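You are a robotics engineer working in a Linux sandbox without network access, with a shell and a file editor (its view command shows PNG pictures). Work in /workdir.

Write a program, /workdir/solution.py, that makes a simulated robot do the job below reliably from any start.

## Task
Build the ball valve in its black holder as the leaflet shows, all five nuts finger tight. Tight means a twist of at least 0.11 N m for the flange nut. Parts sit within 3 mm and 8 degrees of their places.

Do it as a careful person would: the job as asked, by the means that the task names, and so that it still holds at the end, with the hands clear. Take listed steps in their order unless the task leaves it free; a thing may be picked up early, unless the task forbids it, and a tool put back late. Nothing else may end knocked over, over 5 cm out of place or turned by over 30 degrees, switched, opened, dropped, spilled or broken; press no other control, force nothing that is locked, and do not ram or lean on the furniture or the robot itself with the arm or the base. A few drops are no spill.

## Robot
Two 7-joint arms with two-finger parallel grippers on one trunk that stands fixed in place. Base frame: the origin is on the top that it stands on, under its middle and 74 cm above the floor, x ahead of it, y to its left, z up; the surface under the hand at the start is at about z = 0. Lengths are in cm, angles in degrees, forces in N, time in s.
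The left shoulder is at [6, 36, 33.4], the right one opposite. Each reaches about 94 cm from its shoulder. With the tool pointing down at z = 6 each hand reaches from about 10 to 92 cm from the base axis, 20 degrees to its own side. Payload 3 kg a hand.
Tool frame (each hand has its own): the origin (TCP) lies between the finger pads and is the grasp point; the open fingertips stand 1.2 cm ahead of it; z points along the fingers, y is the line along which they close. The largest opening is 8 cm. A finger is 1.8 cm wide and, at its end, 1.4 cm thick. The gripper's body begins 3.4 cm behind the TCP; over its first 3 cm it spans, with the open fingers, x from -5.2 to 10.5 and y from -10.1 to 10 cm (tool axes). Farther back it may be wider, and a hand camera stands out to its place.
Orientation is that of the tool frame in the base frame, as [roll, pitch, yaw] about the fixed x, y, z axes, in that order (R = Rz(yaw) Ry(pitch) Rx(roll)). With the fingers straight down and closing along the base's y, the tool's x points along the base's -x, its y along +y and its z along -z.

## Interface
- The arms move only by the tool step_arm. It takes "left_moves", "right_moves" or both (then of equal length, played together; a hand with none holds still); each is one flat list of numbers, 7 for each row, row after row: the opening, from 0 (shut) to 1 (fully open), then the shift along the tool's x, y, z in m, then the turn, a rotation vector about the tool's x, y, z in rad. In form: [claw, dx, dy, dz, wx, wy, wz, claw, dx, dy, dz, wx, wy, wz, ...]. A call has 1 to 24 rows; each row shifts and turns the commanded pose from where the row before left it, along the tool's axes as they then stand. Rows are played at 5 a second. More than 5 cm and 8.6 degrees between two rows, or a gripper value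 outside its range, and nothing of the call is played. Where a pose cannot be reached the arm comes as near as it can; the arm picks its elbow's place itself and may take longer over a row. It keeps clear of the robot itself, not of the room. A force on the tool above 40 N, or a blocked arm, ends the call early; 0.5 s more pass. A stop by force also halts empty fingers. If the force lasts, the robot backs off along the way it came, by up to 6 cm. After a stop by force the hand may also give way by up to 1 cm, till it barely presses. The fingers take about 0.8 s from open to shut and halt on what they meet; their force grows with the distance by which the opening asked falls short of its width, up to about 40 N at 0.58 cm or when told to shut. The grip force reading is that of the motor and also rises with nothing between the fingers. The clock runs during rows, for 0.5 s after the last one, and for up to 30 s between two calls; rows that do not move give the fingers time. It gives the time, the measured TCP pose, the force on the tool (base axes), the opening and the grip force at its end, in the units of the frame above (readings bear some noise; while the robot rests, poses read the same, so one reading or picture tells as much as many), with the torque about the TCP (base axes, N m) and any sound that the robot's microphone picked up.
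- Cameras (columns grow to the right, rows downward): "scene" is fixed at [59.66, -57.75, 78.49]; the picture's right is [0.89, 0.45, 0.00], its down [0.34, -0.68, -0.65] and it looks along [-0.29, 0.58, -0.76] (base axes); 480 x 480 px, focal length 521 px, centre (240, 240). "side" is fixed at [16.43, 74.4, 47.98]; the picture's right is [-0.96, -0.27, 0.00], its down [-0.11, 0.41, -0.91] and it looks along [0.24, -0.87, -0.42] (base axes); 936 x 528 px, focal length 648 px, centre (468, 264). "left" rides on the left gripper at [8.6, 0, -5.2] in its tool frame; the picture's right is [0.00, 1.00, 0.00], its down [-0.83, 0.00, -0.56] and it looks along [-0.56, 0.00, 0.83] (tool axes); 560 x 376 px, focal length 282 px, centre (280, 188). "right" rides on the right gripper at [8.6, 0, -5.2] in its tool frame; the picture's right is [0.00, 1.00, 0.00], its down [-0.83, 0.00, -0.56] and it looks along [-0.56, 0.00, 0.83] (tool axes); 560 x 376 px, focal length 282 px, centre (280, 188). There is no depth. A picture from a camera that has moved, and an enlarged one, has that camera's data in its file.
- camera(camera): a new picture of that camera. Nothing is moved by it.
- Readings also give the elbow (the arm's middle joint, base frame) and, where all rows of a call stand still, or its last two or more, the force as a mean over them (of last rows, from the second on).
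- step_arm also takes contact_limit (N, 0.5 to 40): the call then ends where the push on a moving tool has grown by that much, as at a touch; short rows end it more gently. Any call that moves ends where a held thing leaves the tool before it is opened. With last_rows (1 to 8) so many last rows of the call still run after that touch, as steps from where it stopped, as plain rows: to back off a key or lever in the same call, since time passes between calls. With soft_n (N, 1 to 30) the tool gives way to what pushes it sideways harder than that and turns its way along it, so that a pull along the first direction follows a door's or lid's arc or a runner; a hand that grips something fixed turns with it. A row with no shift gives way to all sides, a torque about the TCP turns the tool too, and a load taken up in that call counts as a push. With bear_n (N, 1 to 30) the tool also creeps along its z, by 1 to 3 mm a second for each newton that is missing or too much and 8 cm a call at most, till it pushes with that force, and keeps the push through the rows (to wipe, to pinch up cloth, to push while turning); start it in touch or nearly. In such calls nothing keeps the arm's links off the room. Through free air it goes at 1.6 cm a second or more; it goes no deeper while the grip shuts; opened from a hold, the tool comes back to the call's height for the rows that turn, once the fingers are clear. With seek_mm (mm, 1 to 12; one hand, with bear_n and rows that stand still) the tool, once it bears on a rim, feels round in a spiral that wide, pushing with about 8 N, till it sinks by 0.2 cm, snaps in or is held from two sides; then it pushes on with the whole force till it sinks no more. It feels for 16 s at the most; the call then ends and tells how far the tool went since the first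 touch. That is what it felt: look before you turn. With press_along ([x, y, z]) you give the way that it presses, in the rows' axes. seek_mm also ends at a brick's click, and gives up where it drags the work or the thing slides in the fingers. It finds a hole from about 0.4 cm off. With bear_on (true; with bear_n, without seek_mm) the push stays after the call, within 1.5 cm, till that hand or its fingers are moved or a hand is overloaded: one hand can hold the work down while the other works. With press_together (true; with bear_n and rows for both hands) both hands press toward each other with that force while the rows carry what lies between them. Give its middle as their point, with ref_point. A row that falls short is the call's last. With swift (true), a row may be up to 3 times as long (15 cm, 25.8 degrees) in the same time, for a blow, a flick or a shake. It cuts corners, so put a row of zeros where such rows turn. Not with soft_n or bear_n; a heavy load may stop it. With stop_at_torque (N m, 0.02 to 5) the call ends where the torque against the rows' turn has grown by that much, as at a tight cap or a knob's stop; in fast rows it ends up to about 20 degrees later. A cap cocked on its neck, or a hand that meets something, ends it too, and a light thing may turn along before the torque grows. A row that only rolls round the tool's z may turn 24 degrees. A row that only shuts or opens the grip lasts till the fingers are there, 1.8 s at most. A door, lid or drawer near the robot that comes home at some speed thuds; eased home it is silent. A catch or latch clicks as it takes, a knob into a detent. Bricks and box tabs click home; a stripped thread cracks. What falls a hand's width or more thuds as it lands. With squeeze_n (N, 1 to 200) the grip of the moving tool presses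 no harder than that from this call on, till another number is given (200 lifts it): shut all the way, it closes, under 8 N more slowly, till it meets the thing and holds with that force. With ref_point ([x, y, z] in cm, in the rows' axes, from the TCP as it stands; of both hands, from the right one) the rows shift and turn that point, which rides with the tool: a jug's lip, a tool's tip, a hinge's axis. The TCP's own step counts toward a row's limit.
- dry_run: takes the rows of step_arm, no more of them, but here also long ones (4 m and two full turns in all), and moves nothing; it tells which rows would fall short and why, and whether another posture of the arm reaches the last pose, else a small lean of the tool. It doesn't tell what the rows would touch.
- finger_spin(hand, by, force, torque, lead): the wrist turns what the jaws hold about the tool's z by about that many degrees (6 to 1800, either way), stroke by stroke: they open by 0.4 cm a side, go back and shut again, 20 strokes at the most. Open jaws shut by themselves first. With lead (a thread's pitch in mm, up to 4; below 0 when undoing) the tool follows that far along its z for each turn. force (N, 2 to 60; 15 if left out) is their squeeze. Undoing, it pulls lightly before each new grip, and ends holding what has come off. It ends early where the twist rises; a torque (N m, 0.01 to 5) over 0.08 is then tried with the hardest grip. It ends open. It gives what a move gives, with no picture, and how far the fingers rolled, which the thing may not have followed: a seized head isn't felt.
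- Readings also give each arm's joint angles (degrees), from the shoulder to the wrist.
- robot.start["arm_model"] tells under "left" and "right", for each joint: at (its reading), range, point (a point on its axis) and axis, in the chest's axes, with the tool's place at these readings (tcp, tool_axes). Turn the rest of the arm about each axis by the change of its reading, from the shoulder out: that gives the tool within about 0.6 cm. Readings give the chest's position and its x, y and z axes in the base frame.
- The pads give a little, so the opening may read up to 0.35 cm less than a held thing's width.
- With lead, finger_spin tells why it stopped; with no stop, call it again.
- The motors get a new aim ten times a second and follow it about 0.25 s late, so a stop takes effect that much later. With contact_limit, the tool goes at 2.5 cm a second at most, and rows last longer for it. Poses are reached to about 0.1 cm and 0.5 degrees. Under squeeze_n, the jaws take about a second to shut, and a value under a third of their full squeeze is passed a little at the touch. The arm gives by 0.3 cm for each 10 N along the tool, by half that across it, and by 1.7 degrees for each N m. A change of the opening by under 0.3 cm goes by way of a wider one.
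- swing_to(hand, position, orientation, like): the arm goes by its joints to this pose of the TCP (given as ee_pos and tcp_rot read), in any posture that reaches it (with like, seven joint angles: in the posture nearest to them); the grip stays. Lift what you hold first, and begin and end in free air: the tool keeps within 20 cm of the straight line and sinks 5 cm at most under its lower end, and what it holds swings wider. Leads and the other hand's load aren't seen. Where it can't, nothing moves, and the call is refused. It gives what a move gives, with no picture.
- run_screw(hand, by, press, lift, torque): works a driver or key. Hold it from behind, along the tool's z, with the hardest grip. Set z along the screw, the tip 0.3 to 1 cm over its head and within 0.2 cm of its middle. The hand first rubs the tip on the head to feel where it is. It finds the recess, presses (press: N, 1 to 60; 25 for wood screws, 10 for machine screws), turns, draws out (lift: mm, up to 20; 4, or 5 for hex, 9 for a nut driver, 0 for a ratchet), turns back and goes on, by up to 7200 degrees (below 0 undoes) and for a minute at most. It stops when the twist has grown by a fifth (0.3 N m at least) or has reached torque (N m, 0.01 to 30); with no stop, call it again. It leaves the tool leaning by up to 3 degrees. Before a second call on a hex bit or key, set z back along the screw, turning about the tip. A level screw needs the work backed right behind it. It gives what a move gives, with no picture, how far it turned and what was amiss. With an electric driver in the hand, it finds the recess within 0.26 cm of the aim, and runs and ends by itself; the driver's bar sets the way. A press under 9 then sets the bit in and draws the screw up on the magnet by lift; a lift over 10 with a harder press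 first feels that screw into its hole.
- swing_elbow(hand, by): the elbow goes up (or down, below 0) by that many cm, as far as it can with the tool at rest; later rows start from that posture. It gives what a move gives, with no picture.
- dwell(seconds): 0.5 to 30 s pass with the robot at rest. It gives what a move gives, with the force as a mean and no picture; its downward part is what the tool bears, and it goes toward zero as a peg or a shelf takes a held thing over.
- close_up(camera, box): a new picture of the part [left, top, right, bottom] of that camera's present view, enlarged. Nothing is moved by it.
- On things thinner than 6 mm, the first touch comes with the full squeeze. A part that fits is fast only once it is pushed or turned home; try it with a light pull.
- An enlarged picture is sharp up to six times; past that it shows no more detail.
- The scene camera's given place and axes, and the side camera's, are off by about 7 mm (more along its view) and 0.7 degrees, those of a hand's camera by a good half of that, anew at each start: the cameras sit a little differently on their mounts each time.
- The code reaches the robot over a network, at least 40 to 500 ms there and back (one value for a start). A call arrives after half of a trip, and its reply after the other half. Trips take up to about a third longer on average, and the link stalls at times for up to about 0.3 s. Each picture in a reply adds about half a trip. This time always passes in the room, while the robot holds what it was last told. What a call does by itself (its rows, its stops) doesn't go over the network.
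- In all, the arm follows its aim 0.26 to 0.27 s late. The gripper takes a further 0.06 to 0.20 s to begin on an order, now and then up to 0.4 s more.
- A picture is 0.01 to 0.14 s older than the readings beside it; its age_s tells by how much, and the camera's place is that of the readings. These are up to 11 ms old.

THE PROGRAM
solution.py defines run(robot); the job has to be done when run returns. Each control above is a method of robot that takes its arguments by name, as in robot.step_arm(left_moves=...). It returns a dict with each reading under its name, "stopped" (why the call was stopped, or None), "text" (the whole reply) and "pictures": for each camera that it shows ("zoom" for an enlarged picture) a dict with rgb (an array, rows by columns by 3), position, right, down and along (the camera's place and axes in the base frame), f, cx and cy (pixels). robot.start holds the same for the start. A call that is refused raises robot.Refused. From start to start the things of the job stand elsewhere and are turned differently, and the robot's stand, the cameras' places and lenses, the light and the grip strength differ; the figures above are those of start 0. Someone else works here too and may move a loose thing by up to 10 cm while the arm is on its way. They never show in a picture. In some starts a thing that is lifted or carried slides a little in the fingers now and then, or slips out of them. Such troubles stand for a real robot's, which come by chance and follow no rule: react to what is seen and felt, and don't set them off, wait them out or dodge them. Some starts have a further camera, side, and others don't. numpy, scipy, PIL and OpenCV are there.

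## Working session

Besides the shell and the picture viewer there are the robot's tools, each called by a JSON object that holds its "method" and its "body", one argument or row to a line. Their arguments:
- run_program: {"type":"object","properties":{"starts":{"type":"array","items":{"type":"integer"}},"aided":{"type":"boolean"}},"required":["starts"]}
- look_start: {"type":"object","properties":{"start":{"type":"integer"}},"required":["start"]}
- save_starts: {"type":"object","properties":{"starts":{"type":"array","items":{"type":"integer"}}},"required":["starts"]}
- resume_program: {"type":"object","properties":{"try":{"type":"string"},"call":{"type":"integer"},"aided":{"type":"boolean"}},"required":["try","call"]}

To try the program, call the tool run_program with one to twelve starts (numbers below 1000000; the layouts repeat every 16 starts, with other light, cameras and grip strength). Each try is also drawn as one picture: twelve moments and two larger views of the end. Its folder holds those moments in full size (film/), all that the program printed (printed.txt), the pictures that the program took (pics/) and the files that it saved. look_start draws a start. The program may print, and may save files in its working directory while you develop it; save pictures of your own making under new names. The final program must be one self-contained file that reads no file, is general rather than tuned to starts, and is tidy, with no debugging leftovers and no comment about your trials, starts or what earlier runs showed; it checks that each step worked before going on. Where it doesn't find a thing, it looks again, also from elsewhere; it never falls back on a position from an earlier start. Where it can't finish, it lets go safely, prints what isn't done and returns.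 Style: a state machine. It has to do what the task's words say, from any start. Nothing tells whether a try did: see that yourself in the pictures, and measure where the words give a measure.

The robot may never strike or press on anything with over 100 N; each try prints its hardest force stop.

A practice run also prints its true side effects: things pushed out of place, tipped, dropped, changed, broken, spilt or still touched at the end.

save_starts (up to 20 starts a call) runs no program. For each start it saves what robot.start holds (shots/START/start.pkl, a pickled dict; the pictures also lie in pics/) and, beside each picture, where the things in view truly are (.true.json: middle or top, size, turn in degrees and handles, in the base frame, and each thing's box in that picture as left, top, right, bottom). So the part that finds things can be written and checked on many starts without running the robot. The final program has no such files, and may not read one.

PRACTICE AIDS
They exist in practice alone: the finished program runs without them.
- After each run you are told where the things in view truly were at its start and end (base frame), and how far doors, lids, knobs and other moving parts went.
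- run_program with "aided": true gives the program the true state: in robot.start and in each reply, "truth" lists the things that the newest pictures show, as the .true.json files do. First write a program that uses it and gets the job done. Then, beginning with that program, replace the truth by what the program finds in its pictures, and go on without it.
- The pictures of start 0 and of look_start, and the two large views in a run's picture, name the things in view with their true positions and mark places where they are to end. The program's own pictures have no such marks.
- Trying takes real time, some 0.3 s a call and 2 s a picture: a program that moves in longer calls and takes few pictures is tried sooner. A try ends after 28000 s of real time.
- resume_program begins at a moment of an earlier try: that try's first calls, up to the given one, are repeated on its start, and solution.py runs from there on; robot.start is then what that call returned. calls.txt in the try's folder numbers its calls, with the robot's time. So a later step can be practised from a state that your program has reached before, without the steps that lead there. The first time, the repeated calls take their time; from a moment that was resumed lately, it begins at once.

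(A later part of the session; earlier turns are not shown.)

```bash
cd /workdir; cat src/d_vision.py src/e_finding.py src/f_kinematics.py src/g_terrain.py
```

```text
# ---------------------------------------------------------------- pictures and edge fitting


class View:
    """A picture and its camera's pose.

    Pixels that bulky things cover are masked out; blockers are bodies close to what is looked at.
    """

    def __init__(self, picture, mount=None):
        self.rgb = np.ascontiguousarray(picture["rgb"])
        self.f = picture["f"]
        self.centre = np.array([picture["cx"], picture["cy"]]) - 0.5
        axes = np.column_stack([picture["right"], picture["down"], picture["along"]])
        self.reported = frame(picture["position"], Rotation.from_matrix(axes).as_matrix())
        self.pose = self.reported if mount is None else self.reported @ mount
        self.size = np.array(self.rgb.shape[1::-1])
        self.masked = np.zeros(self.rgb.shape[:2], np.uint8)
        self.blockers = []
        self._gradients, self._responses = {}, {}

    @property
    def eye(self):
        return self.pose[:3, 3]

    def project(self, points):
        local = (np.asarray(points, float) - self.eye) @ self.pose[:3, :3]
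        return local[..., :2] / np.maximum(local[..., 2:], 1e-3) * self.f + self.centre

    def ray(self, pixels):
        xy = (np.asarray(pixels, float) - self.centre) / self.f
        return np.concatenate([xy, np.ones_like(xy[..., :1])], axis=-1) @ self.pose[:3, :3].T

    def on_level(self, pixels, z):
        ray = self.ray(pixels)
        return self.eye + ray * (z - self.eye[2]) / np.minimum(ray[..., 2:], -1e-3)

    def scale(self, point):
        """Pixels to the cm at a point."""
        return self.f / max((point - self.eye) @ self.pose[:3, 2], 1.0)

    def silhouette(self, slabs, pose):
        covered = np.zeros_like(self.masked)
        for slab in slabs:
            points = apply(pose, slab.hull())
            ahead = (points - self.eye) @ self.pose[:3, 2]
            if ahead.max() > 1:
                farthest = points[np.argmax(ahead)]
                share = np.clip((ahead.max() - 1) / np.maximum(ahead.max() - ahead, 1e-6), 0, 1)
                pixels = self.project(farthest + share[:, None] * (points - farthest))
                cv2.fillConvexPoly(covered, cv2.convexHull(np.round(pixels).astype(np.int32)), 1)
        return covered

    def mask(self, slabs, pose):
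        self.masked |= self.silhouette(slabs, pose)

    def shows(self, points, margin=3):
        pixels = self.project(points)
        shown = ((pixels > margin) & (pixels < self.size - 1 - margin)).all(-1)
        shown[shown] = self.masked[tuple(pixels[shown].astype(int).T[::-1])] == 0
        for shape, pose in self.blockers:
            back = inverse(pose)
            shown[shown] = ~shape.hides(apply(back, points[shown]), apply(back, self.eye))
        return shown

    def colours(self):
        """Which pixels are plainly green, red or of brass."""
        red, green, blue = np.moveaxis(cv2.blur(self.rgb.astype(np.float32), (3, 3)) + 6, -1, 0)
        is_red = (red > 1.7 * green) & (green < 1.35 * blue)
        return {"green": (green > 1.17 * blue) & (green > 1.35 * red),
                "red": is_red,
                "brass": (red > 1.4 * blue) & (red > 0.85 * green) & ~is_red}

    def gradients(self, blur, zoom=1.0):
        if (blur, zoom) not in self._gradients:
            image = np.sqrt(self.rgb.astype(np.float32) + 8) * 20
            image = cv2.GaussianBlur(cv2.resize(image, None, fx=zoom, fy=zoom, interpolation=cv2.INTER_AREA), (0, 0), blur)
            self._gradients[blur, zoom] = [cv2.Sobel(image, cv2.CV_32F, *order) * (blur / 8) for order in ((1, 0), (0, 1))]
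        return self._gradients[blur, zoom]

    def responses(self, zoom):
        """For eight directions, how surely an edge runs across each pixel of the shrunken picture."""
        if zoom not in self._responses:
            gx, gy = self.gradients(0.9, zoom)
            xx, xy, yy = (gx * gx).sum(-1), (gx * gy).sum(-1), (gy * gy).sum(-1)
            maps = []
            for angle in np.arange(8) * np.pi / 8:
                c, s = float(np.cos(angle)), float(np.sin(angle))
                strength = np.sqrt(np.maximum(4 * (c * c * xx + 2 * c * s * xy + s * s * yy) - 3 * (xx + yy), 0))
                worth = strength / (strength + 6)
                maps.append(np.pad(worth - 0.5 * cv2.blur(worth, (9, 9)), 1))
            self._responses[zoom] = np.array(maps)
        return self._responses[zoom]

    def sweep(self, shape, pose, offsets, grain):
        """The summed edge response of the shape at each offset from the pose, and its number of points."""
        points, _, normals = self.model_edges(shape, pose)
        step = len(points) // 120 + 1
        zoom = min(1.0, round(1 / (grain * self.scale(pose[:3, 3])), 1) or 0.1)
        maps = self.responses(zoom)
        direction = np.round(np.arctan2(normals[::step, 1], normals[::step, 0]) * 8 / np.pi).astype(int) % 8
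        local = ((points[::step] - self.eye) @ self.pose[:3, :3]).astype(np.float32)
        moved = (offsets @ self.pose[:3, :3]).astype(np.float32)
        gain = np.float32(self.f * zoom) / np.maximum(local[:, 2, None] + moved[:, 2], 1)
        column, row = (np.clip((local[:, k, None] + moved[:, k]) * gain + float((self.centre[k] + 0.5) * zoom + 1),
                               0, maps.shape[2 - k] - 1).astype(np.int32) for k in (0, 1))
        index = (direction[:, None] * maps.shape[1] + row) * maps.shape[2] + column
        return maps.ravel()[index].sum(0) * step, len(points)

    def edge_strength(self, pixels, normals, blur):
        """The contrast across the normals at these pixels (n, k, 2), less that along them."""
        gx, gy = (cv2.remap(g, pixels.astype(np.float32), None, cv2.INTER_LINEAR) for g in self.gradients(blur))
        nx, ny = normals[:, 0, None, None], normals[:, 1, None, None]
        across = ((gx * nx + gy * ny) ** 2).sum(-1)
        along = ((gy * nx - gx * ny) ** 2).sum(-1)
        return np.sqrt(np.maximum(across - 3 * along, 0))

    def model_edges(self, shape, pose):
        """The shape's edge points that show here, their pixels and their normals in the picture."""
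        points, tangents = shape.edges(apply(inverse(pose), self.eye))
        points, tangents = apply(pose, points), tangents @ pose[:3, :3].T
        shown = self.shows(points)
        points, tangents = points[shown], tangents[shown]
        pixels = self.project(points)
        direction = unit(self.project(points + 0.01 * tangents) - pixels)
        return points, pixels, direction[:, ::-1] * [1, -1]

    def match(self, pixels, normals, reach):
        """For each model edge, the offset of the likeliest picture edge within reach, and its weight."""
        blur = 1.0 if reach < 8 else 1.6
        offsets = np.linspace(-reach, reach, 2 * int(np.ceil(reach / blur * 1.5)) + 1)
        strength = self.edge_strength(pixels[:, None] + offsets[:, None] * normals[:, None], normals, blur)
        before, here, after = strength[:, :-2], strength[:, 1:-1], strength[:, 2:]
        worth = here / (here + 6) * (here > before) * (here >= after) * (here > 0.8)
        best = np.argmax(worth * np.exp(-(offsets[1:-1] / reach) ** 2), axis=1)
        rows = np.arange(len(pixels))
        a, b, c = before[rows, best], here[rows, best], after[rows, best]
        fine = np.clip((c - a) / (2 * np.maximum(2 * b - a - c, 1e-6)), -0.5, 0.5)
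        return offsets[best + 1] + fine * (offsets[1] - offsets[0]), worth[rows, best]

    def sensitivity(self, points, normals):
        """How many pixels each edge moves along its normal per cm that its point moves."""
        local = (points - self.eye) @ self.pose[:3, :3]
        inward = -(normals * local[:, :2]).sum(1) / local[:, 2]
        return np.c_[normals, inward] * (self.f / local[:, 2:]) @ self.pose[:3, :3].T


def grid(radius, step, heights=(0.0,)):
    """Offsets that fill a level disc at each of the heights."""
    ticks = np.arange(-round(radius / step), round(radius / step) + 1) * step
    offsets = np.array(list(itertools.product(ticks, ticks, heights)))
    return offsets[np.hypot(offsets[:, 0], offsets[:, 1]) <= radius + step / 2]


def search(shape, poses, views, offsets, grain):
    """Each pose moved by the offset that best puts its edges on those in the views; the best comes first."""
    found = []
    for pose in poses:
        sums, counts = zip(*(view.sweep(shape, pose, offsets, grain) for view in views))
        scores = (np.sum(sums, axis=0) - 0.1 * sum(counts)) / np.sqrt(sum(counts) + 20)
        found.append((float(scores.max()), frame(offsets[np.argmax(scores)]) @ pose))
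    return sorted(found, key=lambda entry: -entry[0])


def fit(shape, pose, views, spread, reaches=(0.3, 0.2, 0.12, 0.07, 0.05), prior=None):
    """Pull the shape's edges onto those in the views.

    spread gives how far the pose may plausibly lie from the prior: three shifts (cm) and three turns
    (degrees) along the base axes, or a 6 x 6 matrix whose columns are such steps (cm and rad).
    """
    prior = pose if prior is None else prior
    if np.ndim(spread) == 1:
        spread = np.diag(np.r_[spread[:3], np.radians(spread[3:])])
    for reach in reaches:
        blocks = []
        for view in views:
            points, pixels, normals = view.model_edges(shape, pose)
            if len(points) >= 5:
                limit = max(2.5, reach * view.scale(pose[:3, 3]))
                offsets, worth = view.match(pixels, normals, limit)
                gain = view.sensitivity(points, normals)
                slopes = np.c_[gain, np.cross(points - pose[:3, 3], gain)]
                blocks.append(np.c_[np.c_[slopes, offsets] / limit, worth])
        if not blocks:
            break
        rows = np.vstack(blocks)
        moved = np.r_[pose[:3, 3] - prior[:3, 3], rotvec(pose @ inverse(prior))]
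        amounts = robust_solve(rows[:, :6] @ spread, rows[:, 6] + rows[:, :6] @ moved, rows[:, 7], rows[:, 6])
        pose = nudged(prior, spread @ amounts)
    return pose


def robust_solve(slopes, offsets, worth, misfit):
    """Least squares that shrugs off stray matches; each unknown has a prior of one."""
    for width in (1.0, 0.6, 0.4, 0.3, 0.25):
        weights = 4 * worth / (1 + (misfit / width) ** 2) ** 1.5
        normal = slopes.T @ (slopes * weights[:, None]) + np.eye(slopes.shape[1])
        amounts = np.linalg.solve(normal, slopes.T @ (weights * offsets))
        misfit = offsets - slopes @ amounts
    return amounts


def support(shape, pose, views, slack=0.04):
    """The share of the shape's visible edges that the views bear out."""
    found = []
    for view in views:
        points, pixels, normals = view.model_edges(shape, pose)
        if len(points) >= 5:
            limit = max(1.0, slack * view.scale(pose[:3, 3]))
            offsets, worth = view.match(pixels, normals, 2 * limit + 1)
            found.append(np.minimum(2.5 * worth, 1) * np.exp(-(offsets / limit) ** 4 / 2))
    found = np.concatenate(found + [np.zeros(5)])
    return float(found.mean())


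def calibrate(views, holder):
    """Find each hand camera's true mount and the holder's pose from each hand's views of the holder."""
    hands = list(views)
    guesses = [holder @ turn(Z, degrees) for degrees in (-3, -1.5, 0, 1.5, 3)]
    marks = HOLDER.rims[0, ::5]
    seen = {}
    for view in itertools.chain(*views.values()):
        view.pose = view.reported
        pose = search(HOLDER, guesses, [view], grid(2.0, 0.15), 0.15)[0][1]
        pose = fit(HOLDER_MARKS, pose, [view], (0.3, 0.3, 0.6, 1, 1, 1), (0.25, 0.15, 0.1))
        seen[view] = view.project(apply(pose, marks))
    spread = np.r_[1, 1, 0.1, 0, 0, 0.05, np.tile(np.repeat([0.5, 0.01], 3), len(hands))]
    steps, guess = np.zeros(len(spread)), holder
    for reach in (None, None, 0.15, 0.1, 0.07, 0.05, 0.05):
        blocks = []
        for k, hand in enumerate(hands):
            for view in views[hand]:
                view.pose = view.reported @ nudged(np.eye(4), steps[6 * k + 6:6 * k + 12])
                limit = max(2.5, (reach or 0.3) * view.scale(holder[:3, 3]))
                if reach:
                    points, pixels, normals = view.model_edges(HOLDER_MARKS, holder)
                    offsets, worth = view.match(pixels, normals, limit)
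                else:
                    points, normals = np.repeat(apply(holder, marks), 2, axis=0), np.tile(np.eye(2), (len(marks), 1))
                    offsets = (seen[view] - view.project(points[::2])).ravel()
                    worth = np.ones(len(points))
                gain = view.sensitivity(points, normals)
                slopes = np.zeros((len(points), len(spread)))
                slopes[:, :6] = np.c_[gain, np.cross(points - holder[:3, 3], gain)]
                slopes[:, 6 * k + 6:6 * k + 12] = -np.c_[gain @ view.pose[:3, :3],
                                                         np.cross(points - view.eye, gain) @ view.pose[:3, :3]]
                blocks.append(np.c_[np.c_[slopes, offsets] / limit, worth])
        rows = np.vstack(blocks)
        slopes, offsets, worth = rows[:, :-2], rows[:, -2], rows[:, -1]
        steps = spread * robust_solve(slopes * spread, offsets + slopes @ steps, worth, offsets * bool(reach))
        holder = nudged(guess, steps[:6])
    return {hand: nudged(np.eye(4), steps[6 * k + 6:6 * k + 12]) for k, hand in enumerate(hands)}, holder


def locate(kind, views, point, radius, ground):
    """The pose of a part of this kind near the point, and how well the views bear it out."""
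    heights = np.arange(0, 1.7, 2.5 * kind.grain) if len(views) > 1 else (0.0, 0.8)
    floor = min(ground(point + offset) for offset in grid(radius + 1, 1.0))
    poses = [shift(*point[:2], floor - kind.lowest(rest)) @ rest for rest in kind.rests]
    found = search(kind.shape, poses, views, grid(radius, 2 * kind.grain, heights), 1.5 * kind.grain)
    return best_fit(kind, [pose for _, pose in found[:6]], views, (0.2, 0.2, 0.3, 12, 12, 12))


def best_fit(kind, poses, views, spread):
    reaches = kind.grain * np.array([3, 2.2, 1.5, 1, 0.7])
    fits = [fit(kind.shape, pose, views, spread, reaches) for pose in poses]
    return max(((pose, support(kind.shape, pose, views)) for pose in fits), key=lambda entry: entry[1])


def blobs(view, colour, least_area, height):
    """The middles of the patches of this colour that are at least so many square cm."""
    mask = view.colours()[colour].astype(np.uint8) & (1 - view.masked)
    _, _, stats, middles = cv2.connectedComponentsWithStats(cv2.morphologyEx(mask, cv2.MORPH_CLOSE, np.ones((5, 5))))
    points = view.on_level(middles[1:], height)
    return [point for point, area in zip(points, stats[1:, cv2.CC_STAT_AREA]) if area > least_area * view.scale(point) ** 2]


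def find_holder(view):
    """The holder's pose, with its y axis away from the robot, or None."""
    brightness = view.rgb.max(-1).astype(np.float32)

    def surroundings(point):
        pixels = view.project(point * [1, 1, 0] + np.c_[circle(11).sample(0.5)[0], np.ones(68)])
        return np.percentile(cv2.remap(brightness, pixels[None].astype(np.float32), None, cv2.INTER_LINEAR,
                                       borderMode=cv2.BORDER_REPLICATE), 30)

    found = [search(HOLDER, [shift(*point[:2]) @ turn(Z, yaw) for yaw in range(0, 180, 6)], [view], grid(4, 0.3), 0.25)[0]
             for point in sorted(blobs(view, "brass", 8, 4.5), key=surroundings)[:3]]
    if not found:
        return None
    pose = fit(HOLDER, max(found, key=lambda entry: entry[0])[1], [view], (0.5, 0.5, 0, 0, 0, 4), (0.6, 0.4, 0.3))
    if support(HOLDER, pose, [view], 0.25) < 0.6:
        return None
    return pose if pose[:2, 1] @ pose[:2, 3] > 0 else pose @ turn(Z, 180)


def find_leaflet(views, holder):
    """The leaflet's pose behind the holder, or None."""
    guesses = [holder @ shift(y=20) @ turn(Z, yaw) for yaw in np.arange(-16, 17, 2)]
    pose = search(LEAFLET, guesses, views, grid(17, 0.5), 0.5)[0][1]
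    pose = fit(LEAFLET, pose, views, (1, 1, 0, 0, 0, 2), (0.8, 0.5, 0.4))
    return pose if support(LEAFLET, pose, views, 0.4) > 0.5 else None


# ---------------------------------------------------------------- kinematics


class Chain:
    """One arm's joints; all methods work on many postures at once."""

    EASY = np.radians([0, 0, 0, 110, 0, 70, -45])
    PULL = np.array([0.2, 0.3, 1.0, 0.2, 0.5, 0.3, 0.1])

    def __init__(self, model, chest):
        self.zero = np.radians(model["at"])
        self.low, self.high = np.radians(model["range"]).T
        self.points = apply(chest, model["point"])
        self.axes = unit(model["axis"]) @ chest[:3, :3].T
        axes = Rotation.from_matrix(np.transpose(model["tool_axes"])).as_matrix()
        self.tool = chest @ frame(model["tcp"], axes)
        self.cross = np.array([np.cross(np.eye(3), axis) for axis in self.axes])

    def forward(self, joints):
        """The tool poses, and each joint's point and axis."""
        delta = (joints - self.zero)[..., None, None]
        turns = np.eye(3) + np.sin(delta) * self.cross + (1 - np.cos(delta)) * (self.cross @ self.cross)
        moves = np.zeros(turns.shape[:2] + (4, 4))
        moves[..., :3, :3] = turns
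        moves[..., :3, 3] = self.points - np.einsum("njab,jb->nja", turns, self.points)
        moves[..., 3, 3] = 1
        for k in range(1, 7):
            moves[:, k] = moves[:, k - 1] @ moves[:, k]
        points = np.einsum("njab,jb->nja", moves[..., :3, :3], self.points) + moves[..., :3, 3]
        return moves[:, 6] @ self.tool, points, np.einsum("njab,jb->nja", moves[..., :3, :3], self.axes)

    def solve(self, goals, seeds, rounds=40, ease=0.0):
        """Postures near the seeds that reach the goals, and which of them do."""
        joints = np.array(seeds, float)
        for k in range(rounds + 1):
            tools, points, axes = self.forward(joints)
            twist = Rotation.from_matrix(goals[:, :3, :3] @ tools[:, :3, :3].transpose(0, 2, 1)).as_rotvec()
            error = np.c_[(goals[:, :3, 3] - tools[:, :3, 3]) / 30, twist]
            if k == rounds:
                return joints, np.abs(error).max(1) < 0.004
            jacobian = np.concatenate([np.cross(axes, tools[:, None, :3, 3] - points) / 30, axes], axis=2)
            mapping = jacobian @ np.linalg.inv(jacobian.transpose(0, 2, 1) @ jacobian + 0.002 * np.eye(6))
            crowding = np.maximum(self.low + 0.3 - joints, 0) - np.maximum(joints - self.high + 0.3, 0)
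            wish = (ease * self.PULL * (self.EASY - joints) + 0.5 * crowding) * (k < rounds - 4)
            step = wish + np.einsum("nja,na->nj", mapping, error - np.einsum("nja,nj->na", jacobian, wish))
            step /= np.maximum(np.abs(step).max(1, keepdims=True) / 0.5, 1)
            joints = np.clip(joints + step, self.low, self.high)

    def margin(self, joints):
        """Degrees left to the nearest joint limit."""
        return np.degrees(np.minimum(joints - self.low, self.high - joints).min(-1))

    def seeds(self, goals, elbow=0.0):
        """Elbow-up first guesses that face the goals."""
        seeds = np.tile(self.EASY, (len(goals), 1))
        sight = goals[:, :3, 3] - 21 * goals[:, :3, 2] - self.points[0]
        seeds[:, 0] = (np.arctan2(sight[:, 1], sight[:, 0]) - np.radians(elbow)) * self.axes[0, 2]
        seeds[:, 2] = np.radians(elbow) * self.axes[0, 2]
        tools, _, axes = self.forward(seeds)
        rolled = np.einsum("na,na->n", np.cross(tools[:, :3, 1], goals[:, :3, 1]), axes[:, 6])
        seeds[:, 6] += np.arctan2(rolled, np.einsum("na,na->n", tools[:, :3, 1], goals[:, :3, 1]))
        return np.clip(seeds, self.low, self.high)


# ---------------------------------------------------------------- keeping clear


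def block_points(slab, spacing):
    """Points on a block's front face and along its edges."""
    low, high = slab.hull().min(0), slab.hull().max(0)
    points = np.array(list(itertools.product(*(np.linspace(a, b, int(np.ceil((b - a) / spacing)) + 1)
                                               for a, b in zip(low, high)))))
    faces = (np.isclose(points, low) | np.isclose(points, high)).sum(1)
    return points[(faces >= 2) | np.isclose(points[:, 2], high[2])]


FINGER_POINTS = np.vstack([block_points(slab, spacing) for slab, spacing in zip(finger_blocks(0.002), (0.3, 0.5, 0.6) * 2)])
BODY_POINTS = np.vstack([block_points(slab, spacing)
                         for slab, spacing in zip(HAND_BLOCKS, (0.6, 1.0, 0.8, 0.8, 0.8, 2.0, 2.5))])


def finger_points(opening):
    return FINGER_POINTS + np.outer(np.sign(FINGER_POINTS[:, 1]) * opening / 2, Y)


class Terrain:
    """Height maps of everything on the table, each grown sideways by one of the margins."""

    MARGINS = (0.1, 0.3, 0.8)
    CORNER, CELLS, CELL = np.array([-30.0, -105.0]), (1350, 2100), 0.1

    def __init__(self, bodies):
        self.maps = np.zeros((len(self.MARGINS), *self.CELLS), np.float32)
        hulls = [apply(pose, slab.hull()) for shape, pose in bodies for slab in shape.solids]
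        for hull in sorted(hulls, key=lambda points: points[:, 2].max()):
            cells = (hull[:, :2] - self.CORNER)[:, ::-1] / self.CELL - 0.5
            polygon = cv2.convexHull(np.round(cells * 16).astype(np.int32))
            for heights, margin in zip(self.maps, self.MARGINS):
                cv2.fillConvexPoly(heights, polygon, hull[:, 2].max(), shift=4)
                cv2.polylines(heights, [polygon], True, hull[:, 2].max(), round(2 * margin / self.CELL) - 1, shift=4)

    def height(self, points, level=0):
        cells = ((np.asarray(points)[..., :2] - self.CORNER) / self.CELL).astype(np.int32)
        return self.maps[level, np.clip(cells[..., 0], 0, self.CELLS[0] - 1), np.clip(cells[..., 1], 0, self.CELLS[1] - 1)]

    def gaps(self, poses, points):
        """For each pose and margin, how far the lowest of the points stays above what is under it."""
        placed = points @ poses[:, :3, :3].transpose(0, 2, 1) + poses[:, None, :3, 3]
        return np.stack([(placed[..., 2] - self.height(placed, level)).min(1) for level in range(len(self.MARGINS))], axis=1)

    def hand_gaps(self, poses, *openings):
        fingers = np.vstack([finger_points(opening) for opening in openings])
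        return np.minimum(self.gaps(poses, fingers), self.gaps(poses, BODY_POINTS) - 0.15)

    def in_sight(self, point, eye):
        ray = point + np.outer(np.arange(3.0, np.linalg.norm(eye - point), 0.5), unit(eye - point))
        return bool((ray[:, 2] > self.height(ray, 2)).all())
```

```bash
cd /workdir; cat src/h_arm.py src/i_bench.py dev/hooks.py dev/e3.py dev/mk.sh dev/vis.py dev/truths.py
```

```text
# ---------------------------------------------------------------- the arms

CRUISE = 33.0  # the height from which a hand may swing freely over the leaflet
WIDE_OPEN = 8.0
DOWN = turn(Y, 180)


def pointing(yaw, pitch=0.0):
    """Fingers down, the camera looking toward yaw; a positive pitch steepens its view."""
    return turn(Z, yaw) @ turn(Y, pitch) @ DOWN


def at_height(pose, z):
    return shift(z=z - pose[2, 3]) @ pose


class Arm:
    """One arm with its gripper and camera.  Both arms share the readings."""

    def __init__(self, robot, name, readings):
        self.robot, self.name, self.readings = robot, name, readings
        chest = frame(readings["chest position"], np.transpose(readings["chest axes"]))
        self.chain = Chain(readings["arm_model"][name], chest)
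        self.base = self.chain.points[0] * [1, 1, 0]
        self.mount = np.eye(4)
        self.camera_offset = np.zeros(3)
        self.aim = self.pose
        self.claw = WIDE_OPEN
        self.parked = None

    @property
    def pose(self):
        rotation = Rotation.from_euler("xyz", self.readings[f"{self.name}_tcp_rot"], degrees=True)
        return frame(self.readings[f"{self.name}_ee_pos"], rotation.as_matrix())

    @property
    def joints(self):
        return np.radians(self.readings[f"{self.name}_joint angles"])

    @property
    def opening(self):
        return self.readings[f"{self.name}_opening"]

    @property
    def torque(self):
        """About the vertical."""
        return self.readings[f"{self.name}_wrist_torque"][2]

    def bearing(self, point):
        return np.degrees(np.arctan2(*(point - self.base)[1::-1]))

    def postures(self, poses):
        """A roomy elbow-up posture for each pose, and its degrees to the nearest joint limit (-1: out of reach)."""
        elbows = np.repeat([0.0, 40.0, -40.0], len(poses))
        goals = np.tile(poses, (3, 1, 1))
        joints, reached = self.chain.solve(goals, self.chain.seeds(goals, elbows), 30, 0.1)
        margins = np.where(reached, self.chain.margin(joints), -1).reshape(3, -1)
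        best = np.argmax(np.minimum(margins, 8) - [[0], [0.5], [0.5]], axis=0)
        each = np.arange(len(poses))
        return joints.reshape(3, -1, 7)[best, each], margins[best, each]

    def rows(self, poses, step, turn_step=8.0):
        rows, last = [], self.aim
        for pose in poses:
            count = int(np.ceil(max(distance(last, pose) / step, angle_of(inverse(last) @ pose) / turn_step, 1e-3)))
            path = [between(last, pose, k / count) for k in range(count + 1)]
            for a, b in zip(path, path[1:]):
                change = inverse(a) @ b
                rows.append([self.claw / WIDE_OPEN, *(change[:3, 3] / 100), *rotvec(change)])
            last = pose
        return rows

    def play(self, rows, **options):
        """Play rows and return why they were stopped, if they were."""
        stopped = None
        for first in range(0, len(rows), 24):
            batch = np.array(rows[first:first + 24], float)
            reply = self.robot.step_arm(**{f"{self.name}_moves": batch.ravel().tolist()}, **options)
            self.readings.update(reply)
            self.parked, stopped = None, reply["stopped"]
            for row in batch:
                self.aim = self.aim @ frame(100 * row[1:4], Rotation.from_rotvec(row[4:]).as_matrix())
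            if stopped or distance(self.aim, self.pose) > 0.3 or angle_of(inverse(self.aim) @ self.pose) > 2:
                self.aim = self.pose
                return stopped or "out of reach"
        return stopped

    def move(self, *poses, step=4.0, turn_step=8.0, **options):
        return self.play(self.rows(poses, step, turn_step), **options)

    def can_move(self, *poses):
        rows = np.array(self.rows(poses, 1e3, 1e3))
        return "fall short" not in self.robot.dry_run(**{f"{self.name}_moves": rows.ravel().tolist()})["text"]

    def set_opening(self, opening, **options):
        self.claw = min(opening, WIDE_OPEN)
        return self.play([[self.claw / WIDE_OPEN, 0, 0, 0, 0, 0, 0]], **options)

    def rise(self, height=CRUISE):
        if self.aim[2, 3] < height - 1 and self.move(at_height(self.aim, height)):
            self.move(at_height(self.aim, height))

    def swing(self, pose, joints, height=CRUISE):
        """Rise, then go by the joints to a pose at about that height; say whether it got there."""
        self.rise(height)
        angles = Rotation.from_matrix(pose[:3, :3]).as_euler("xyz", degrees=True)
        try:
            reply = self.robot.swing_to(hand=self.name, position=pose[:3, 3].tolist(), orientation=angles.tolist(),
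                                        like=np.degrees(joints).tolist())
        except self.robot.Refused:
            return False
        self.readings.update(reply)
        arrived = not reply["stopped"] and distance(pose, self.pose) < 0.3
        self.aim, self.parked = pose if arrived else self.pose, None
        return arrived

    def park(self, away_from):
        """Stand upright and folded, turned away from a point."""
        side = np.sign(self.base[1])
        wanted = side * np.clip(side * self.bearing(2 * self.base - away_from) % 360, 90, 150)
        near = np.linalg.norm((away_from - self.base)[:2]) < 35
        if self.parked is not None and (not near or abs(wanted - self.parked) < 15):
            return
        for heading in (wanted if near else side * 90, side * 110, side * 70):
            joints = np.radians([heading * self.chain.axes[0, 2], 0, 0, 55, 0, 125, 0])
            if self.swing(self.chain.forward(joints[None])[0][0], joints):
                self.parked = heading
                return

    def picture(self, point=None, size=None):
        """A view from the hand's camera, enlarged round the point so that it is size cm high."""
        if point is None:
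            reply = self.robot.camera(camera=self.name)
        else:
            lens = self.readings["lenses"][self.name]
            local = apply(inverse(self.pose @ CAMERA @ self.mount), point)
            whole = np.array(lens["rgb"].shape[1::-1])
            box = whole * np.clip(size * lens["f"] / local[2] / whole[1], 1 / 6, 1)
            corner = np.clip(local[:2] / local[2] * lens["f"] + whole / 2 - box / 2, 0, whole - box)
            reply = self.robot.close_up(camera=self.name, box=np.r_[corner, corner + box].round().astype(int).tolist())
        picture, = reply["pictures"].values()
        view = View({**picture, "position": picture["position"] - self.camera_offset}, self.mount)
        view.mask(finger_blocks(self.opening), view.reported @ inverse(CAMERA))
        return view


# ---------------------------------------------------------------- what is known of the bench


class Trouble(Exception):
    """Something did not go as it should."""


class Bench:
    """Where things stand, and the looking that finds it out."""

    WALL = Shape([block((-150, 150), (47, 60), (0, 200))], 50.0)

    def __init__(self, robot):
        readings = {**robot.start, "lenses": robot.start["pictures"]}
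        self.arms = [Arm(robot, name, readings) for name in ("left", "right")]
        self.active = None
        self.holder = self.leaflet = None
        self.trays = []
        self.built = []
        self.spots = []

    def bulky(self):
        bodies = [(TRUNK, np.eye(4))] + [(ARM_FOOT, frame(arm.base)) for arm in self.arms]
        return bodies + ([] if self.leaflet is None else [(LEAFLET_STAND, self.leaflet)])

    def fixed(self):
        return [] if self.holder is None else [(HOLDER, self.holder), *zip(TRAYS, self.trays)]

    def terrain(self, without=None):
        walls = [] if self.holder is None else [(self.WALL, self.holder)]
        loose = [spot.body for spot in self.spots if spot is not without]
        return Terrain(self.bulky() + self.fixed() + walls + self.built + loose)

    def use(self, arm, point):
        """Get the other arm out of the way of work at this point."""
        other, = (each for each in self.arms if each is not arm)
        other.park(point)
        self.active = arm

    def arms_for(self, point):
        """Both arms, the better placed one first."""
        return sorted(self.arms, key=lambda arm: abs(np.linalg.norm(point - arm.base) - 47) - 14 * (arm is self.active))

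    def look(self, arm, point, size, unlike=(), pitches=(0, 16, 32), height=CRUISE):
        """A view of the point from a high place, from another side than the earlier views, or None."""
        poses = np.array([aimed(pointing(arm.bearing(point) + yaw, pitch), point, height)
                          for yaw in range(-180, 180, 30) for pitch in pitches])
        eyes = (poses @ CAMERA)[:, :3, 3]
        joints, margins = arm.postures(poses)
        terrain = Terrain(self.bulky() + self.fixed() + self.built + ([] if self.holder is None else [(self.WALL, self.holder)]))
        usable = (margins > 3) & (terrain.hand_gaps(poses, WIDE_OPEN)[:, 2] > 2)
        costs = np.abs(joints - arm.joints).max(1) + 3 * np.array([not terrain.in_sight(point, eye) for eye in eyes])
        costs += 0.03 * (pitches[-1] - np.tile(pitches, 12)) * (size > 20)
        for view in unlike:
            costs += 0.12 * np.maximum(42 - np.array([angle_between(eye - point, view.eye - point) for eye in eyes]), 0)
        for k in [k for k in np.argsort(costs) if usable[k]][:4]:
            self.use(arm, point)
            if arm.swing(poses[k], joints[k]):
                return self.masked(arm.picture(point, size) if size < 70 else arm.picture())
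        return None

    def masked(self, view):
        for shape, pose in self.bulky():
            view.mask(shape.solids, pose)
        return view

    def find_fixtures(self):
        """Find the holder, the trays and the leaflet, and calibrate both hand cameras on the holder."""
        for point in np.array([[34, 0, 0], [34, 25, 0], [34, -25, 0], [50, 0, 0], [25, 0, 0]], float):
            arm = self.arms_for(point)[0]
            view = self.look(arm, point, 70, pitches=(32,), height=43)
            self.holder = find_holder(view) if view else None
            if self.holder is not None:
                break
        else:
            raise Trouble("the holder is not to be seen")
        views = []
        for x in (0, -15, 15, 0):
            views += filter(None, [self.look(arm, apply(self.holder, [x, 17, 3]), 70, views, (16, 32), 43)])
            self.leaflet = find_leaflet(views, self.holder) if views else None
            if self.leaflet is not None:
                break
        else:
            raise Trouble("the leaflet is not to be seen")
        self.trays = [self.holder] * len(TRAYS)
        self.calibrate()

    def calibrate(self):
        middle = apply(self.holder, [0, 0, 4])
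        terrain = self.terrain()
        views, offsets = {}, []
        for arm in sorted(self.arms, key=lambda arm: arm is not self.active):
            self.use(arm, middle)
            views[arm] = []
            for yaw, pitch, height, aside in ((0, 30, CRUISE, 17), (0, 30, CRUISE, -17), (-80, 5, CRUISE, 0),
                                              (80, 5, CRUISE, 0), (70, 15, 15, 0), (0, 5, 15, 0), (-70, 15, 15, 0)):
                choices = np.array([aimed(pointing(arm.bearing(middle) + yaw + extra, pitch), middle, height) @ shift(y=aside)
                                    for extra in (0, -20, 20, -40, 40)])
                high = np.array([at_height(pose, CRUISE) for pose in choices])
                joints, margins = arm.postures(np.concatenate([high, choices]))
                usable = (margins.reshape(2, -1).min(0) > 3) & (terrain.hand_gaps(choices, WIDE_OPEN)[:, 2] > 2)
                for k in np.flatnonzero(usable)[:2]:
                    if arm.swing(high[k], joints[k]) and (height == CRUISE or not arm.move(choices[k])):
                        views[arm].append(arm.picture(middle, 17))
                        offsets.append(views[arm][-1].reported[:3, 3] - (arm.pose @ CAMERA)[:3, 3])
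                        break
        offset = np.median(offsets, axis=0)
        for view in itertools.chain(*views.values()):
            view.reported = shift(*-offset) @ view.reported
        mounts, self.holder = calibrate(views, self.holder)
        for arm in self.arms:
            arm.mount, arm.camera_offset = mounts[arm], arm.camera_offset + offset
            if len(views[arm]) < 4 or support(HOLDER_MARKS, self.holder, views[arm], 0.06) < 0.5:
                raise Trouble(f"the {arm.name} camera could not be calibrated")
        self.trays = [self.holder] * len(TRAYS)

    def sweep(self, points):
        """Views from above that between them show these points of the table."""
        points = points[Terrain(self.bulky() + [(HOLDER, self.holder)]).height(points, 2) < 1]
        views, tries = [], np.zeros(len(points))
        while len(points):
            nearer = np.argmin([np.linalg.norm(points - arm.base, axis=1) for arm in self.arms], axis=0)
            own = (nearer == self.arms.index(self.active)) ^ (tries == 1)
            arm = self.active if own.any() else next(arm for arm in self.arms if arm is not self.active)
            self.active = arm
            pool = points[own] if own.any() else points
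            near = np.linalg.norm(pool[:, None] - pool, axis=2) < 15
            group = pool[near[np.argmax(near.sum(1))]]
            middle = group[np.argmin(np.linalg.norm(group - group.mean(0), axis=1))]
            view = self.look(arm, middle, 29, height=CRUISE + 4)
            tries[np.linalg.norm(points - middle, axis=1) < 8] += 1
            left = tries < 3
            if view:
                view.mask(HOLDER.solids, self.holder)
                views.append(view)
                left &= ~view.shows(points, 20)
            points, tries = points[left], tries[left]
        return views


def aimed(attitude, point, height):
    """The tool pose of this attitude and height whose camera looks at the point."""
    camera = attitude @ CAMERA
    away = (height + camera[2, 3] - point[2]) / camera[2, 2]
    return frame(point + away * camera[:3, 2] - camera[:3, 3]) @ attitude


# ---- development hooks
import pickle, time, traceback
np.set_printoptions(precision=2,suppress=True,linewidth=200)
LOG=open('log.txt','w')
DEV=dict(calls=0,time=0.,truth={},n=0,t0=time.time())
def log(*a): print('[%d %.0fs]'%(DEV['calls'],DEV['time']),*a,file=LOG,flush=True)
class Spy:
    def __init__(s,robot): s._r=robot; s.start=robot.start; s.Refused=robot.Refused
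    def __getattr__(s,name):
        f=getattr(s._r,name)
        def call(**kw):
            DEV['calls']+=1
            try: r=f(**kw)
            except s.Refused as e:
                log('REFUSED',name,kw.get('hand'),np.round(kw.get('position',0),1),str(e)[:200]); raise
            DEV['time']=r.get('time',DEV['time']); DEV['last']=r
            for t in r.get('truth') or []: DEV['truth'][(t['name'],tuple(t['centre']))]=t
            if r.get('truth'): DEV['now']=r['truth']
            if name not in('camera','close_up'):
                ex=[l for l in r['text'].split('\n') if l and not l.startswith(('time','left_','right_','chest','stops so')) and 'allow a turn' not in l and 'every row is in reach' not in l]
                if ex: log('   !',name,['touch' if 'changed by as much' in e else e[:260] for e in ex])
            return r
        return call
_picture=Arm.picture
def picture(self,point=None,size=None):
    v=_picture(self,point,size); DEV['n']+=1; v.id=DEV['n']; v.hand=self.name
    pickle.dump(dict(rgb=v.rgb,f=v.f,centre=v.centre,reported=v.reported,pose=v.pose,tool=self.pose,opening=self.opening,hand=self.name,truth=DEV['last'].get('truth'),point=point,size=size,call=DEV['calls'],tag=DEV.get('tag')),open('v%03d.pkl'%v.id,'wb'))
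    return v
Arm.picture=picture
def run(robot):
    b=Bench(Spy(robot))
    try:
        b.find_fixtures()
        log('holder',b.holder[:3,3].round(3).tolist(),round(yaw_of(b.holder),2),'leaflet',apply(inverse(b.holder),b.leaflet[:3,3]),yaw_of(b.leaflet)-yaw_of(b.holder),'offset',b.arms[0].camera_offset,'pics',DEV['n'],'cpu',time.process_time())
        xs,ys=np.meshgrid(np.arange(-45,56,2.5),np.arange(-30,29,2.5))
        V=b.sweep(apply(b.holder,np.c_[xs.ravel(),ys.ravel(),xs.ravel()*0]))
        log('swept',len(V),'cpu',time.process_time())
        pickle.dump(dict(holder=b.holder,leaflet=b.leaflet,ids=[v.id for v in V],masks=[v.masked for v in V],mounts={a.name:a.mount for a in b.arms},offset=b.arms[0].camera_offset,truth=list(DEV['truth'].values())),open('bench.pkl','wb'))
    except Exception: log(traceback.format_exc())
cd /workdir; cat src/*.py dev/hooks.py $1 > solution.py
import sys,pickle,glob,os,time
_src=''.join(open(f).read() for f in sorted(glob.glob('/workdir/src/*.py')))
open('/workdir/dev/_all.py','w').write(_src)
exec(compile(_src,'/workdir/dev/_all.py','exec'))
sys.path.insert(0,'/workdir/dev')
from tile import tile
np.set_printoptions(precision=3,suppress=True,linewidth=170)
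def load(f,mount=None):
    p=pickle.load(open(f,'rb')); v=View(p,mount); v.raw=p; v.name=f; return v
def draw(v,items,k=1,crop=None):
    im=cv2.resize(v.rgb,None,fx=k,fy=k,interpolation=cv2.INTER_CUBIC)
    for sh,T in items:
        P,px,n=v.model_edges(sh,T)
        for q in px: cv2.circle(im,tuple(np.round(((q+.5)*k-.5)*8).astype(int)),6,(255,0,255),-1,cv2.LINE_AA,3)
    return im
from scipy.spatial import cKDTree
def dimfit(mk,d,T,views,spread,reaches=(.4,.3,.2,.12,.08,.06,.05,.04,.04),fixed=(),sd=.1):
    d=dict(d); names=[k for k in d if k not in fixed]; d0=dict(d)
    T=fit(mk(d),T,views,spread,(.5,.4,.3,.2)); 
    for reach in reaches:
        sh=mk(d); S2={k:mk({**d,k:d[k]+1e-6}) for k in names}; rows=[]
        for v in views:
            P,px,n=v.model_edges(sh,T); lim=max(2.5,reach*v.scale(T[:3,3])); off,ww=v.match(px,n,lim); S=v.sensitivity(P,n)
            j=np.zeros((len(P),len(names))); eye=apply(inverse(T),v.eye)
            A=np.concatenate([sh.rims]+sh.contours(eye),1)[0]; idx=cKDTree(A).query(apply(inverse(T),P))[1]
            for k,nm in enumerate(names):
                Bq=np.concatenate([S2[nm].rims]+S2[nm].contours(eye),1)[0]
                if len(Bq)==len(A): j[:,k]=(((Bq-A)[idx]/1e-6)@T[:3,:3].T*S).sum(1)
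            rows.append(np.c_[np.c_[S,np.cross(P-T[:3,3],S),j,off]/lim,ww])
        r=np.vstack(rows); sc=np.r_[spread[:3],np.radians(spread[3:]),[sd]*len(names)]
        x=robust_solve(r[:,:-2]*sc,r[:,-2],r[:,-1],r[:,-2])*sc
        T=nudged(T,x[:6])
        for k,nm in enumerate(names): d[nm]+=x[6+k]
    print(" pose",T[:3,3],T[:3,2],round(yaw_of(T),1),round(tilt_of(T),1),'sup %.2f'%support(mk(d),T,views),{k:round(float(x),3) for k,x in d.items()})
    return d,T
def lv(run,i):
    p=pickle.load(open(f'/workdir/runs/{run}/v{i:03d}.pkl','rb')); R=p['reported']
    v=View(dict(rgb=p['rgb'],f=p['f'],cx=p['centre'][0]+.5,cy=p['centre'][1]+.5,position=R[:3,3],right=R[:3,0],down=R[:3,1],along=R[:3,2])); v.pose=p['pose']; v.raw=p; v.id=i
    v.mask(finger_blocks(p['opening']),v.reported@inverse(CAMERA)); return v
import json,glob,numpy as np
def truth(s):
    out={}
    for f in glob.glob(f'/workdir/shots/{s%16}/pics/*.true.json'):
        for t in json.load(open(f))['things']: out[(t['name'],tuple(t['centre']))]=t
    return list(out.values())
def housing(s):
    T=truth(s); S=[t for t in T if 'seat' in t['name']]; yaw=S[0]['yaw']; a=np.radians(yaw); R=np.array([[np.cos(a),np.sin(a)],[-np.sin(a),np.cos(a)]])
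    p=max((R@np.array(t['centre'][:2]) for t in S),key=lambda p:p[0])
    return R.T@(p+[16.5,6.5]),yaw,R,len(S)
if __name__=='__main__':
  for s in range(16):
    T=truth(s); c,yaw,R,n=housing(s)
    print(s,'H',c.round(1),yaw,n,end=' | ')
    for t in sorted(T,key=lambda t:t['name']):
        if 'housing' in t['name'] or 'seat' in t['name'] or 'thrust' in t['name']: continue
        p=R@(np.array(t['centre'][:2])-c)
        if abs(p[0])>75 or abs(p[1])>60: continue
        print(t['name'].split()[-1][:4],'%.0f,%.0f'%tuple(p),('z%.1f'%t['centre'][2] if 'leaf' not in t['name'] else 'yaw%d'%(t['yaw']-yaw))+('t%d'%t['tilt'] if t.get('tilt') else ''),end='; ')
    print()
```

```bash
cd /workdir; sh dev/mk.sh dev/e3.py; python3 -c "import ast;ast.parse(open('solution.py').read())"
```

```text
(no output)
```

{"method": "run_program", "body": {
  "starts": [0,2,13],
  "aided": true
}}

```text
start 0: the program ran to its end; ended at 113 s after 71 calls; force stops 0; side effects: none; picture: runs/013_start0/film.png
truly, at the start (base frame, cm): valve seat middle [29.5, 17.5, 2.7], turned -90.0 degrees; valve seat middle [29.5, 24.0, 2.7], turned -90.0 degrees; valve ball middle [22.2, 5.1, 5.8], turned 38.0 degrees; thrust washer middle [37.0, 17.5, 1.8], turned -90.0 degrees; bonnet gasket middle [41.9, 25.3, 1.5], turned -91.0 degrees; valve bonnet middle [9.1, -20.8, 1.6], turned -77.0 degrees; packing ring middle [45.0, 2.1, 0.4], turned -151.0 degrees; gland bush middle [16.8, -23.5, 0.6], turned -166.0 degrees; valve lever middle [36.1, -20.2, 1.6], turned -101.0 degrees; steel washer middle [43.5, 17.5, 1.7], turned -90.0 degrees; flange nut middle [18.3, -0.9, 0.6], turned -80.0 degrees; flange nut middle [35.0, -9.3, 0.6], turned 123.0 degrees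; flange nut middle [62.0, -22.3, 0.6], turned -164.0 degrees; flange nut middle [44.1, -5.6, 0.6], turned -36.0 degrees; flange nut middle [39.2, -35.1, 1.4], turned -19.0 degrees; leaflet middle [62.1, 5.6, 13.3], turned -96.0 degrees
truly, at the end (base frame, cm): valve seat middle [29.5, 17.5, 2.7], turned -90.0 degrees; valve seat middle [29.5, 24.0, 2.7], turned -90.0 degrees; valve ball middle [22.2, 5.1, 5.8], turned 38.0 degrees; thrust washer middle [37.0, 17.5, 1.8], turned -90.0 degrees; bonnet gasket middle [41.9, 25.3, 1.5], turned -91.0 degrees; valve bonnet middle [9.1, -20.8, 1.6], turned -77.0 degrees; packing ring middle [45.0, 2.1, 0.4], turned -151.0 degrees; gland bush middle [16.8, -23.5, 0.6], turned -166.0 degrees; valve lever middle [36.1, -20.2, 1.6], turned -101.0 degrees; steel washer middle [43.5, 17.5, 1.7], turned -90.0 degrees; flange nut middle [18.3, -0.9, 0.6], turned -80.0 degrees; flange nut middle [35.0, -9.3, 0.6], turned 123.0 degrees; flange nut middle [62.0, -22.3, 0.6], turned -164.0 degrees; flange nut middle [44.1, -5.6, 0.6], turned -36.0 degrees; flange nut middle [39.2, -35.1, 1.4], turned -19.0 degrees

start 2: the program ran to its end; ended at 134 s after 92 calls; force stops 9, the hardest at 44 N; side effects: none; picture: runs/013_start2/film.png
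truly, at the start (base frame, cm): valve seat middle [15.6, -2.1, 2.7], turned -45.0 degrees; valve seat middle [11.0, 2.5, 2.7], turned -45.0 degrees; valve ball middle [25.6, 15.5, 5.8], turned 13.0 degrees; thrust washer middle [20.9, 3.2, 1.8], turned -45.0 degrees; bonnet gasket middle [10.7, 13.6, 1.5], turned -23.0 degrees; valve bonnet middle [34.9, -34.8, 2.0], turned -159.0 degrees; packing ring middle [25.3, -15.8, 0.4], turned 1.0 degrees; gland bush middle [51.7, -11.8, 1.1], turned -19.0 degrees; valve lever middle [47.7, -25.8, 1.3], turned -56.0 degrees; steel washer middle [21.0, 10.5, 0.9], turned -36.0 degrees; flange nut middle [44.0, -8.8, 0.6], turned 153.0 degrees; flange nut middle [50.6, -37.2, 1.4], turned -67.0 degrees; flange nut middle [44.0, -37.0, 1.4], turned 129.0 degrees; flange nut middle [43.3, -55.3, 0.6], turned 61.0 degrees; flange nut middle [28.5, -43.0, 0.6], turned 162.0 degrees; leaflet middle [53.7, 8.0, 13.3], turned -47.0 degrees
truly, at the end (base frame, cm): valve seat middle [15.6, -2.1, 2.7], turned -45.0 degrees; valve seat middle [11.0, 2.5, 2.7], turned -45.0 degrees; valve ball middle [25.6, 15.5, 5.8], turned 13.0 degrees; thrust washer middle [20.9, 3.2, 1.8], turned -45.0 degrees; bonnet gasket middle [10.7, 13.6, 1.5], turned -23.0 degrees; valve bonnet middle [34.9, -34.8, 2.0], turned -159.0 degrees; packing ring middle [25.3, -15.8, 0.4], turned 1.0 degrees; gland bush middle [51.7, -11.8, 1.1], turned -19.0 degrees; valve lever middle [47.7, -25.8, 1.3], turned -56.0 degrees; steel washer middle [21.0, 10.5, 0.9], turned -36.0 degrees; flange nut middle [44.0, -8.8, 0.6], turned 153.0 degrees; flange nut middle [50.6, -37.2, 1.4], turned -67.0 degrees; flange nut middle [44.0, -37.0, 1.4], turned 129.0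 degrees; flange nut middle [43.3, -55.3, 0.6], turned 61.0 degrees; flange nut middle [28.5, -43.0, 0.6], turned 162.0 degrees; ball valve housing middle [31.8, -9.2, 5.0], turned -45.0 degrees

start 13: the program ran to its end; ended at 131 s after 78 calls; force stops 0; side effects: none; picture: runs/013_start13/film.png
truly, at the start (base frame, cm): valve seat middle [29.5, -2.5, 2.7], turned -90.0 degrees; valve seat middle [29.5, 4.0, 2.7], turned -90.0 degrees; valve ball middle [18.5, -9.8, 5.8], turned -124.0 degrees; thrust washer middle [37.0, -2.5, 1.8], turned -90.0 degrees; bonnet gasket middle [38.6, 10.1, 1.6], turned -64.0 degrees; valve bonnet middle [32.0, -39.3, 2.4], turned -70.0 degrees; packing ring middle [15.1, -56.3, 0.4], turned -28.0 degrees; gland bush middle [22.7, -27.0, 0.6], turned -44.0 degrees; valve lever middle [40.2, -47.0, 1.3], turned -92.0 degrees; steel washer middle [41.0, -1.1, 0.9], turned -87.0 degrees; flange nut middle [29.5, -58.1, 1.0], turned -19.0 degrees; flange nut middle [16.5, -18.0, 0.6], turned 93.0 degrees; flange nut middle [41.0, -67.1, 0.6], turned -100.0 degrees; flange nut middle [48.3, -11.6, 0.6], turned 139.0 degrees; flange nut middle [26.4, -12.4, 0.6], turned -155.0 degrees; leaflet middle [63.8, -24.8, 13.3], turned -91.0 degrees
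truly, at the end (base frame, cm): valve seat middle [29.5, -2.5, 2.7], turned -90.0 degrees; valve seat middle [29.5, 4.0, 2.7], turned -90.0 degrees; valve ball middle [18.5, -9.8, 5.8], turned -124.0 degrees; thrust washer middle [37.0, -2.5, 1.8], turned -90.0 degrees; bonnet gasket middle [38.6, 10.1, 1.6], turned -64.0 degrees; valve bonnet middle [32.0, -39.3, 2.4], turned -70.0 degrees; packing ring middle [15.1, -56.3, 0.4], turned -28.0 degrees; gland bush middle [22.7, -27.0, 0.6], turned -44.0 degrees; valve lever middle [40.2, -47.0, 1.3], turned -92.0 degrees; steel washer middle [41.0, -1.1, 0.9], turned -87.0 degrees; flange nut middle [29.5, -58.1, 1.0], turned -19.0 degrees; flange nut middle [16.5, -18.0, 0.6], turned 93.0 degrees; flange nut middle [41.0, -67.1, 0.6], turned -100.0 degrees; flange nut middle [48.3, -11.6, 0.6], turned 139.0 degrees; flange nut middle [26.4, -12.4, 0.6], turned -155.0 degrees; ball valve housing middle [36.0, -19.0, 5.0], turned -90.0 degrees
```

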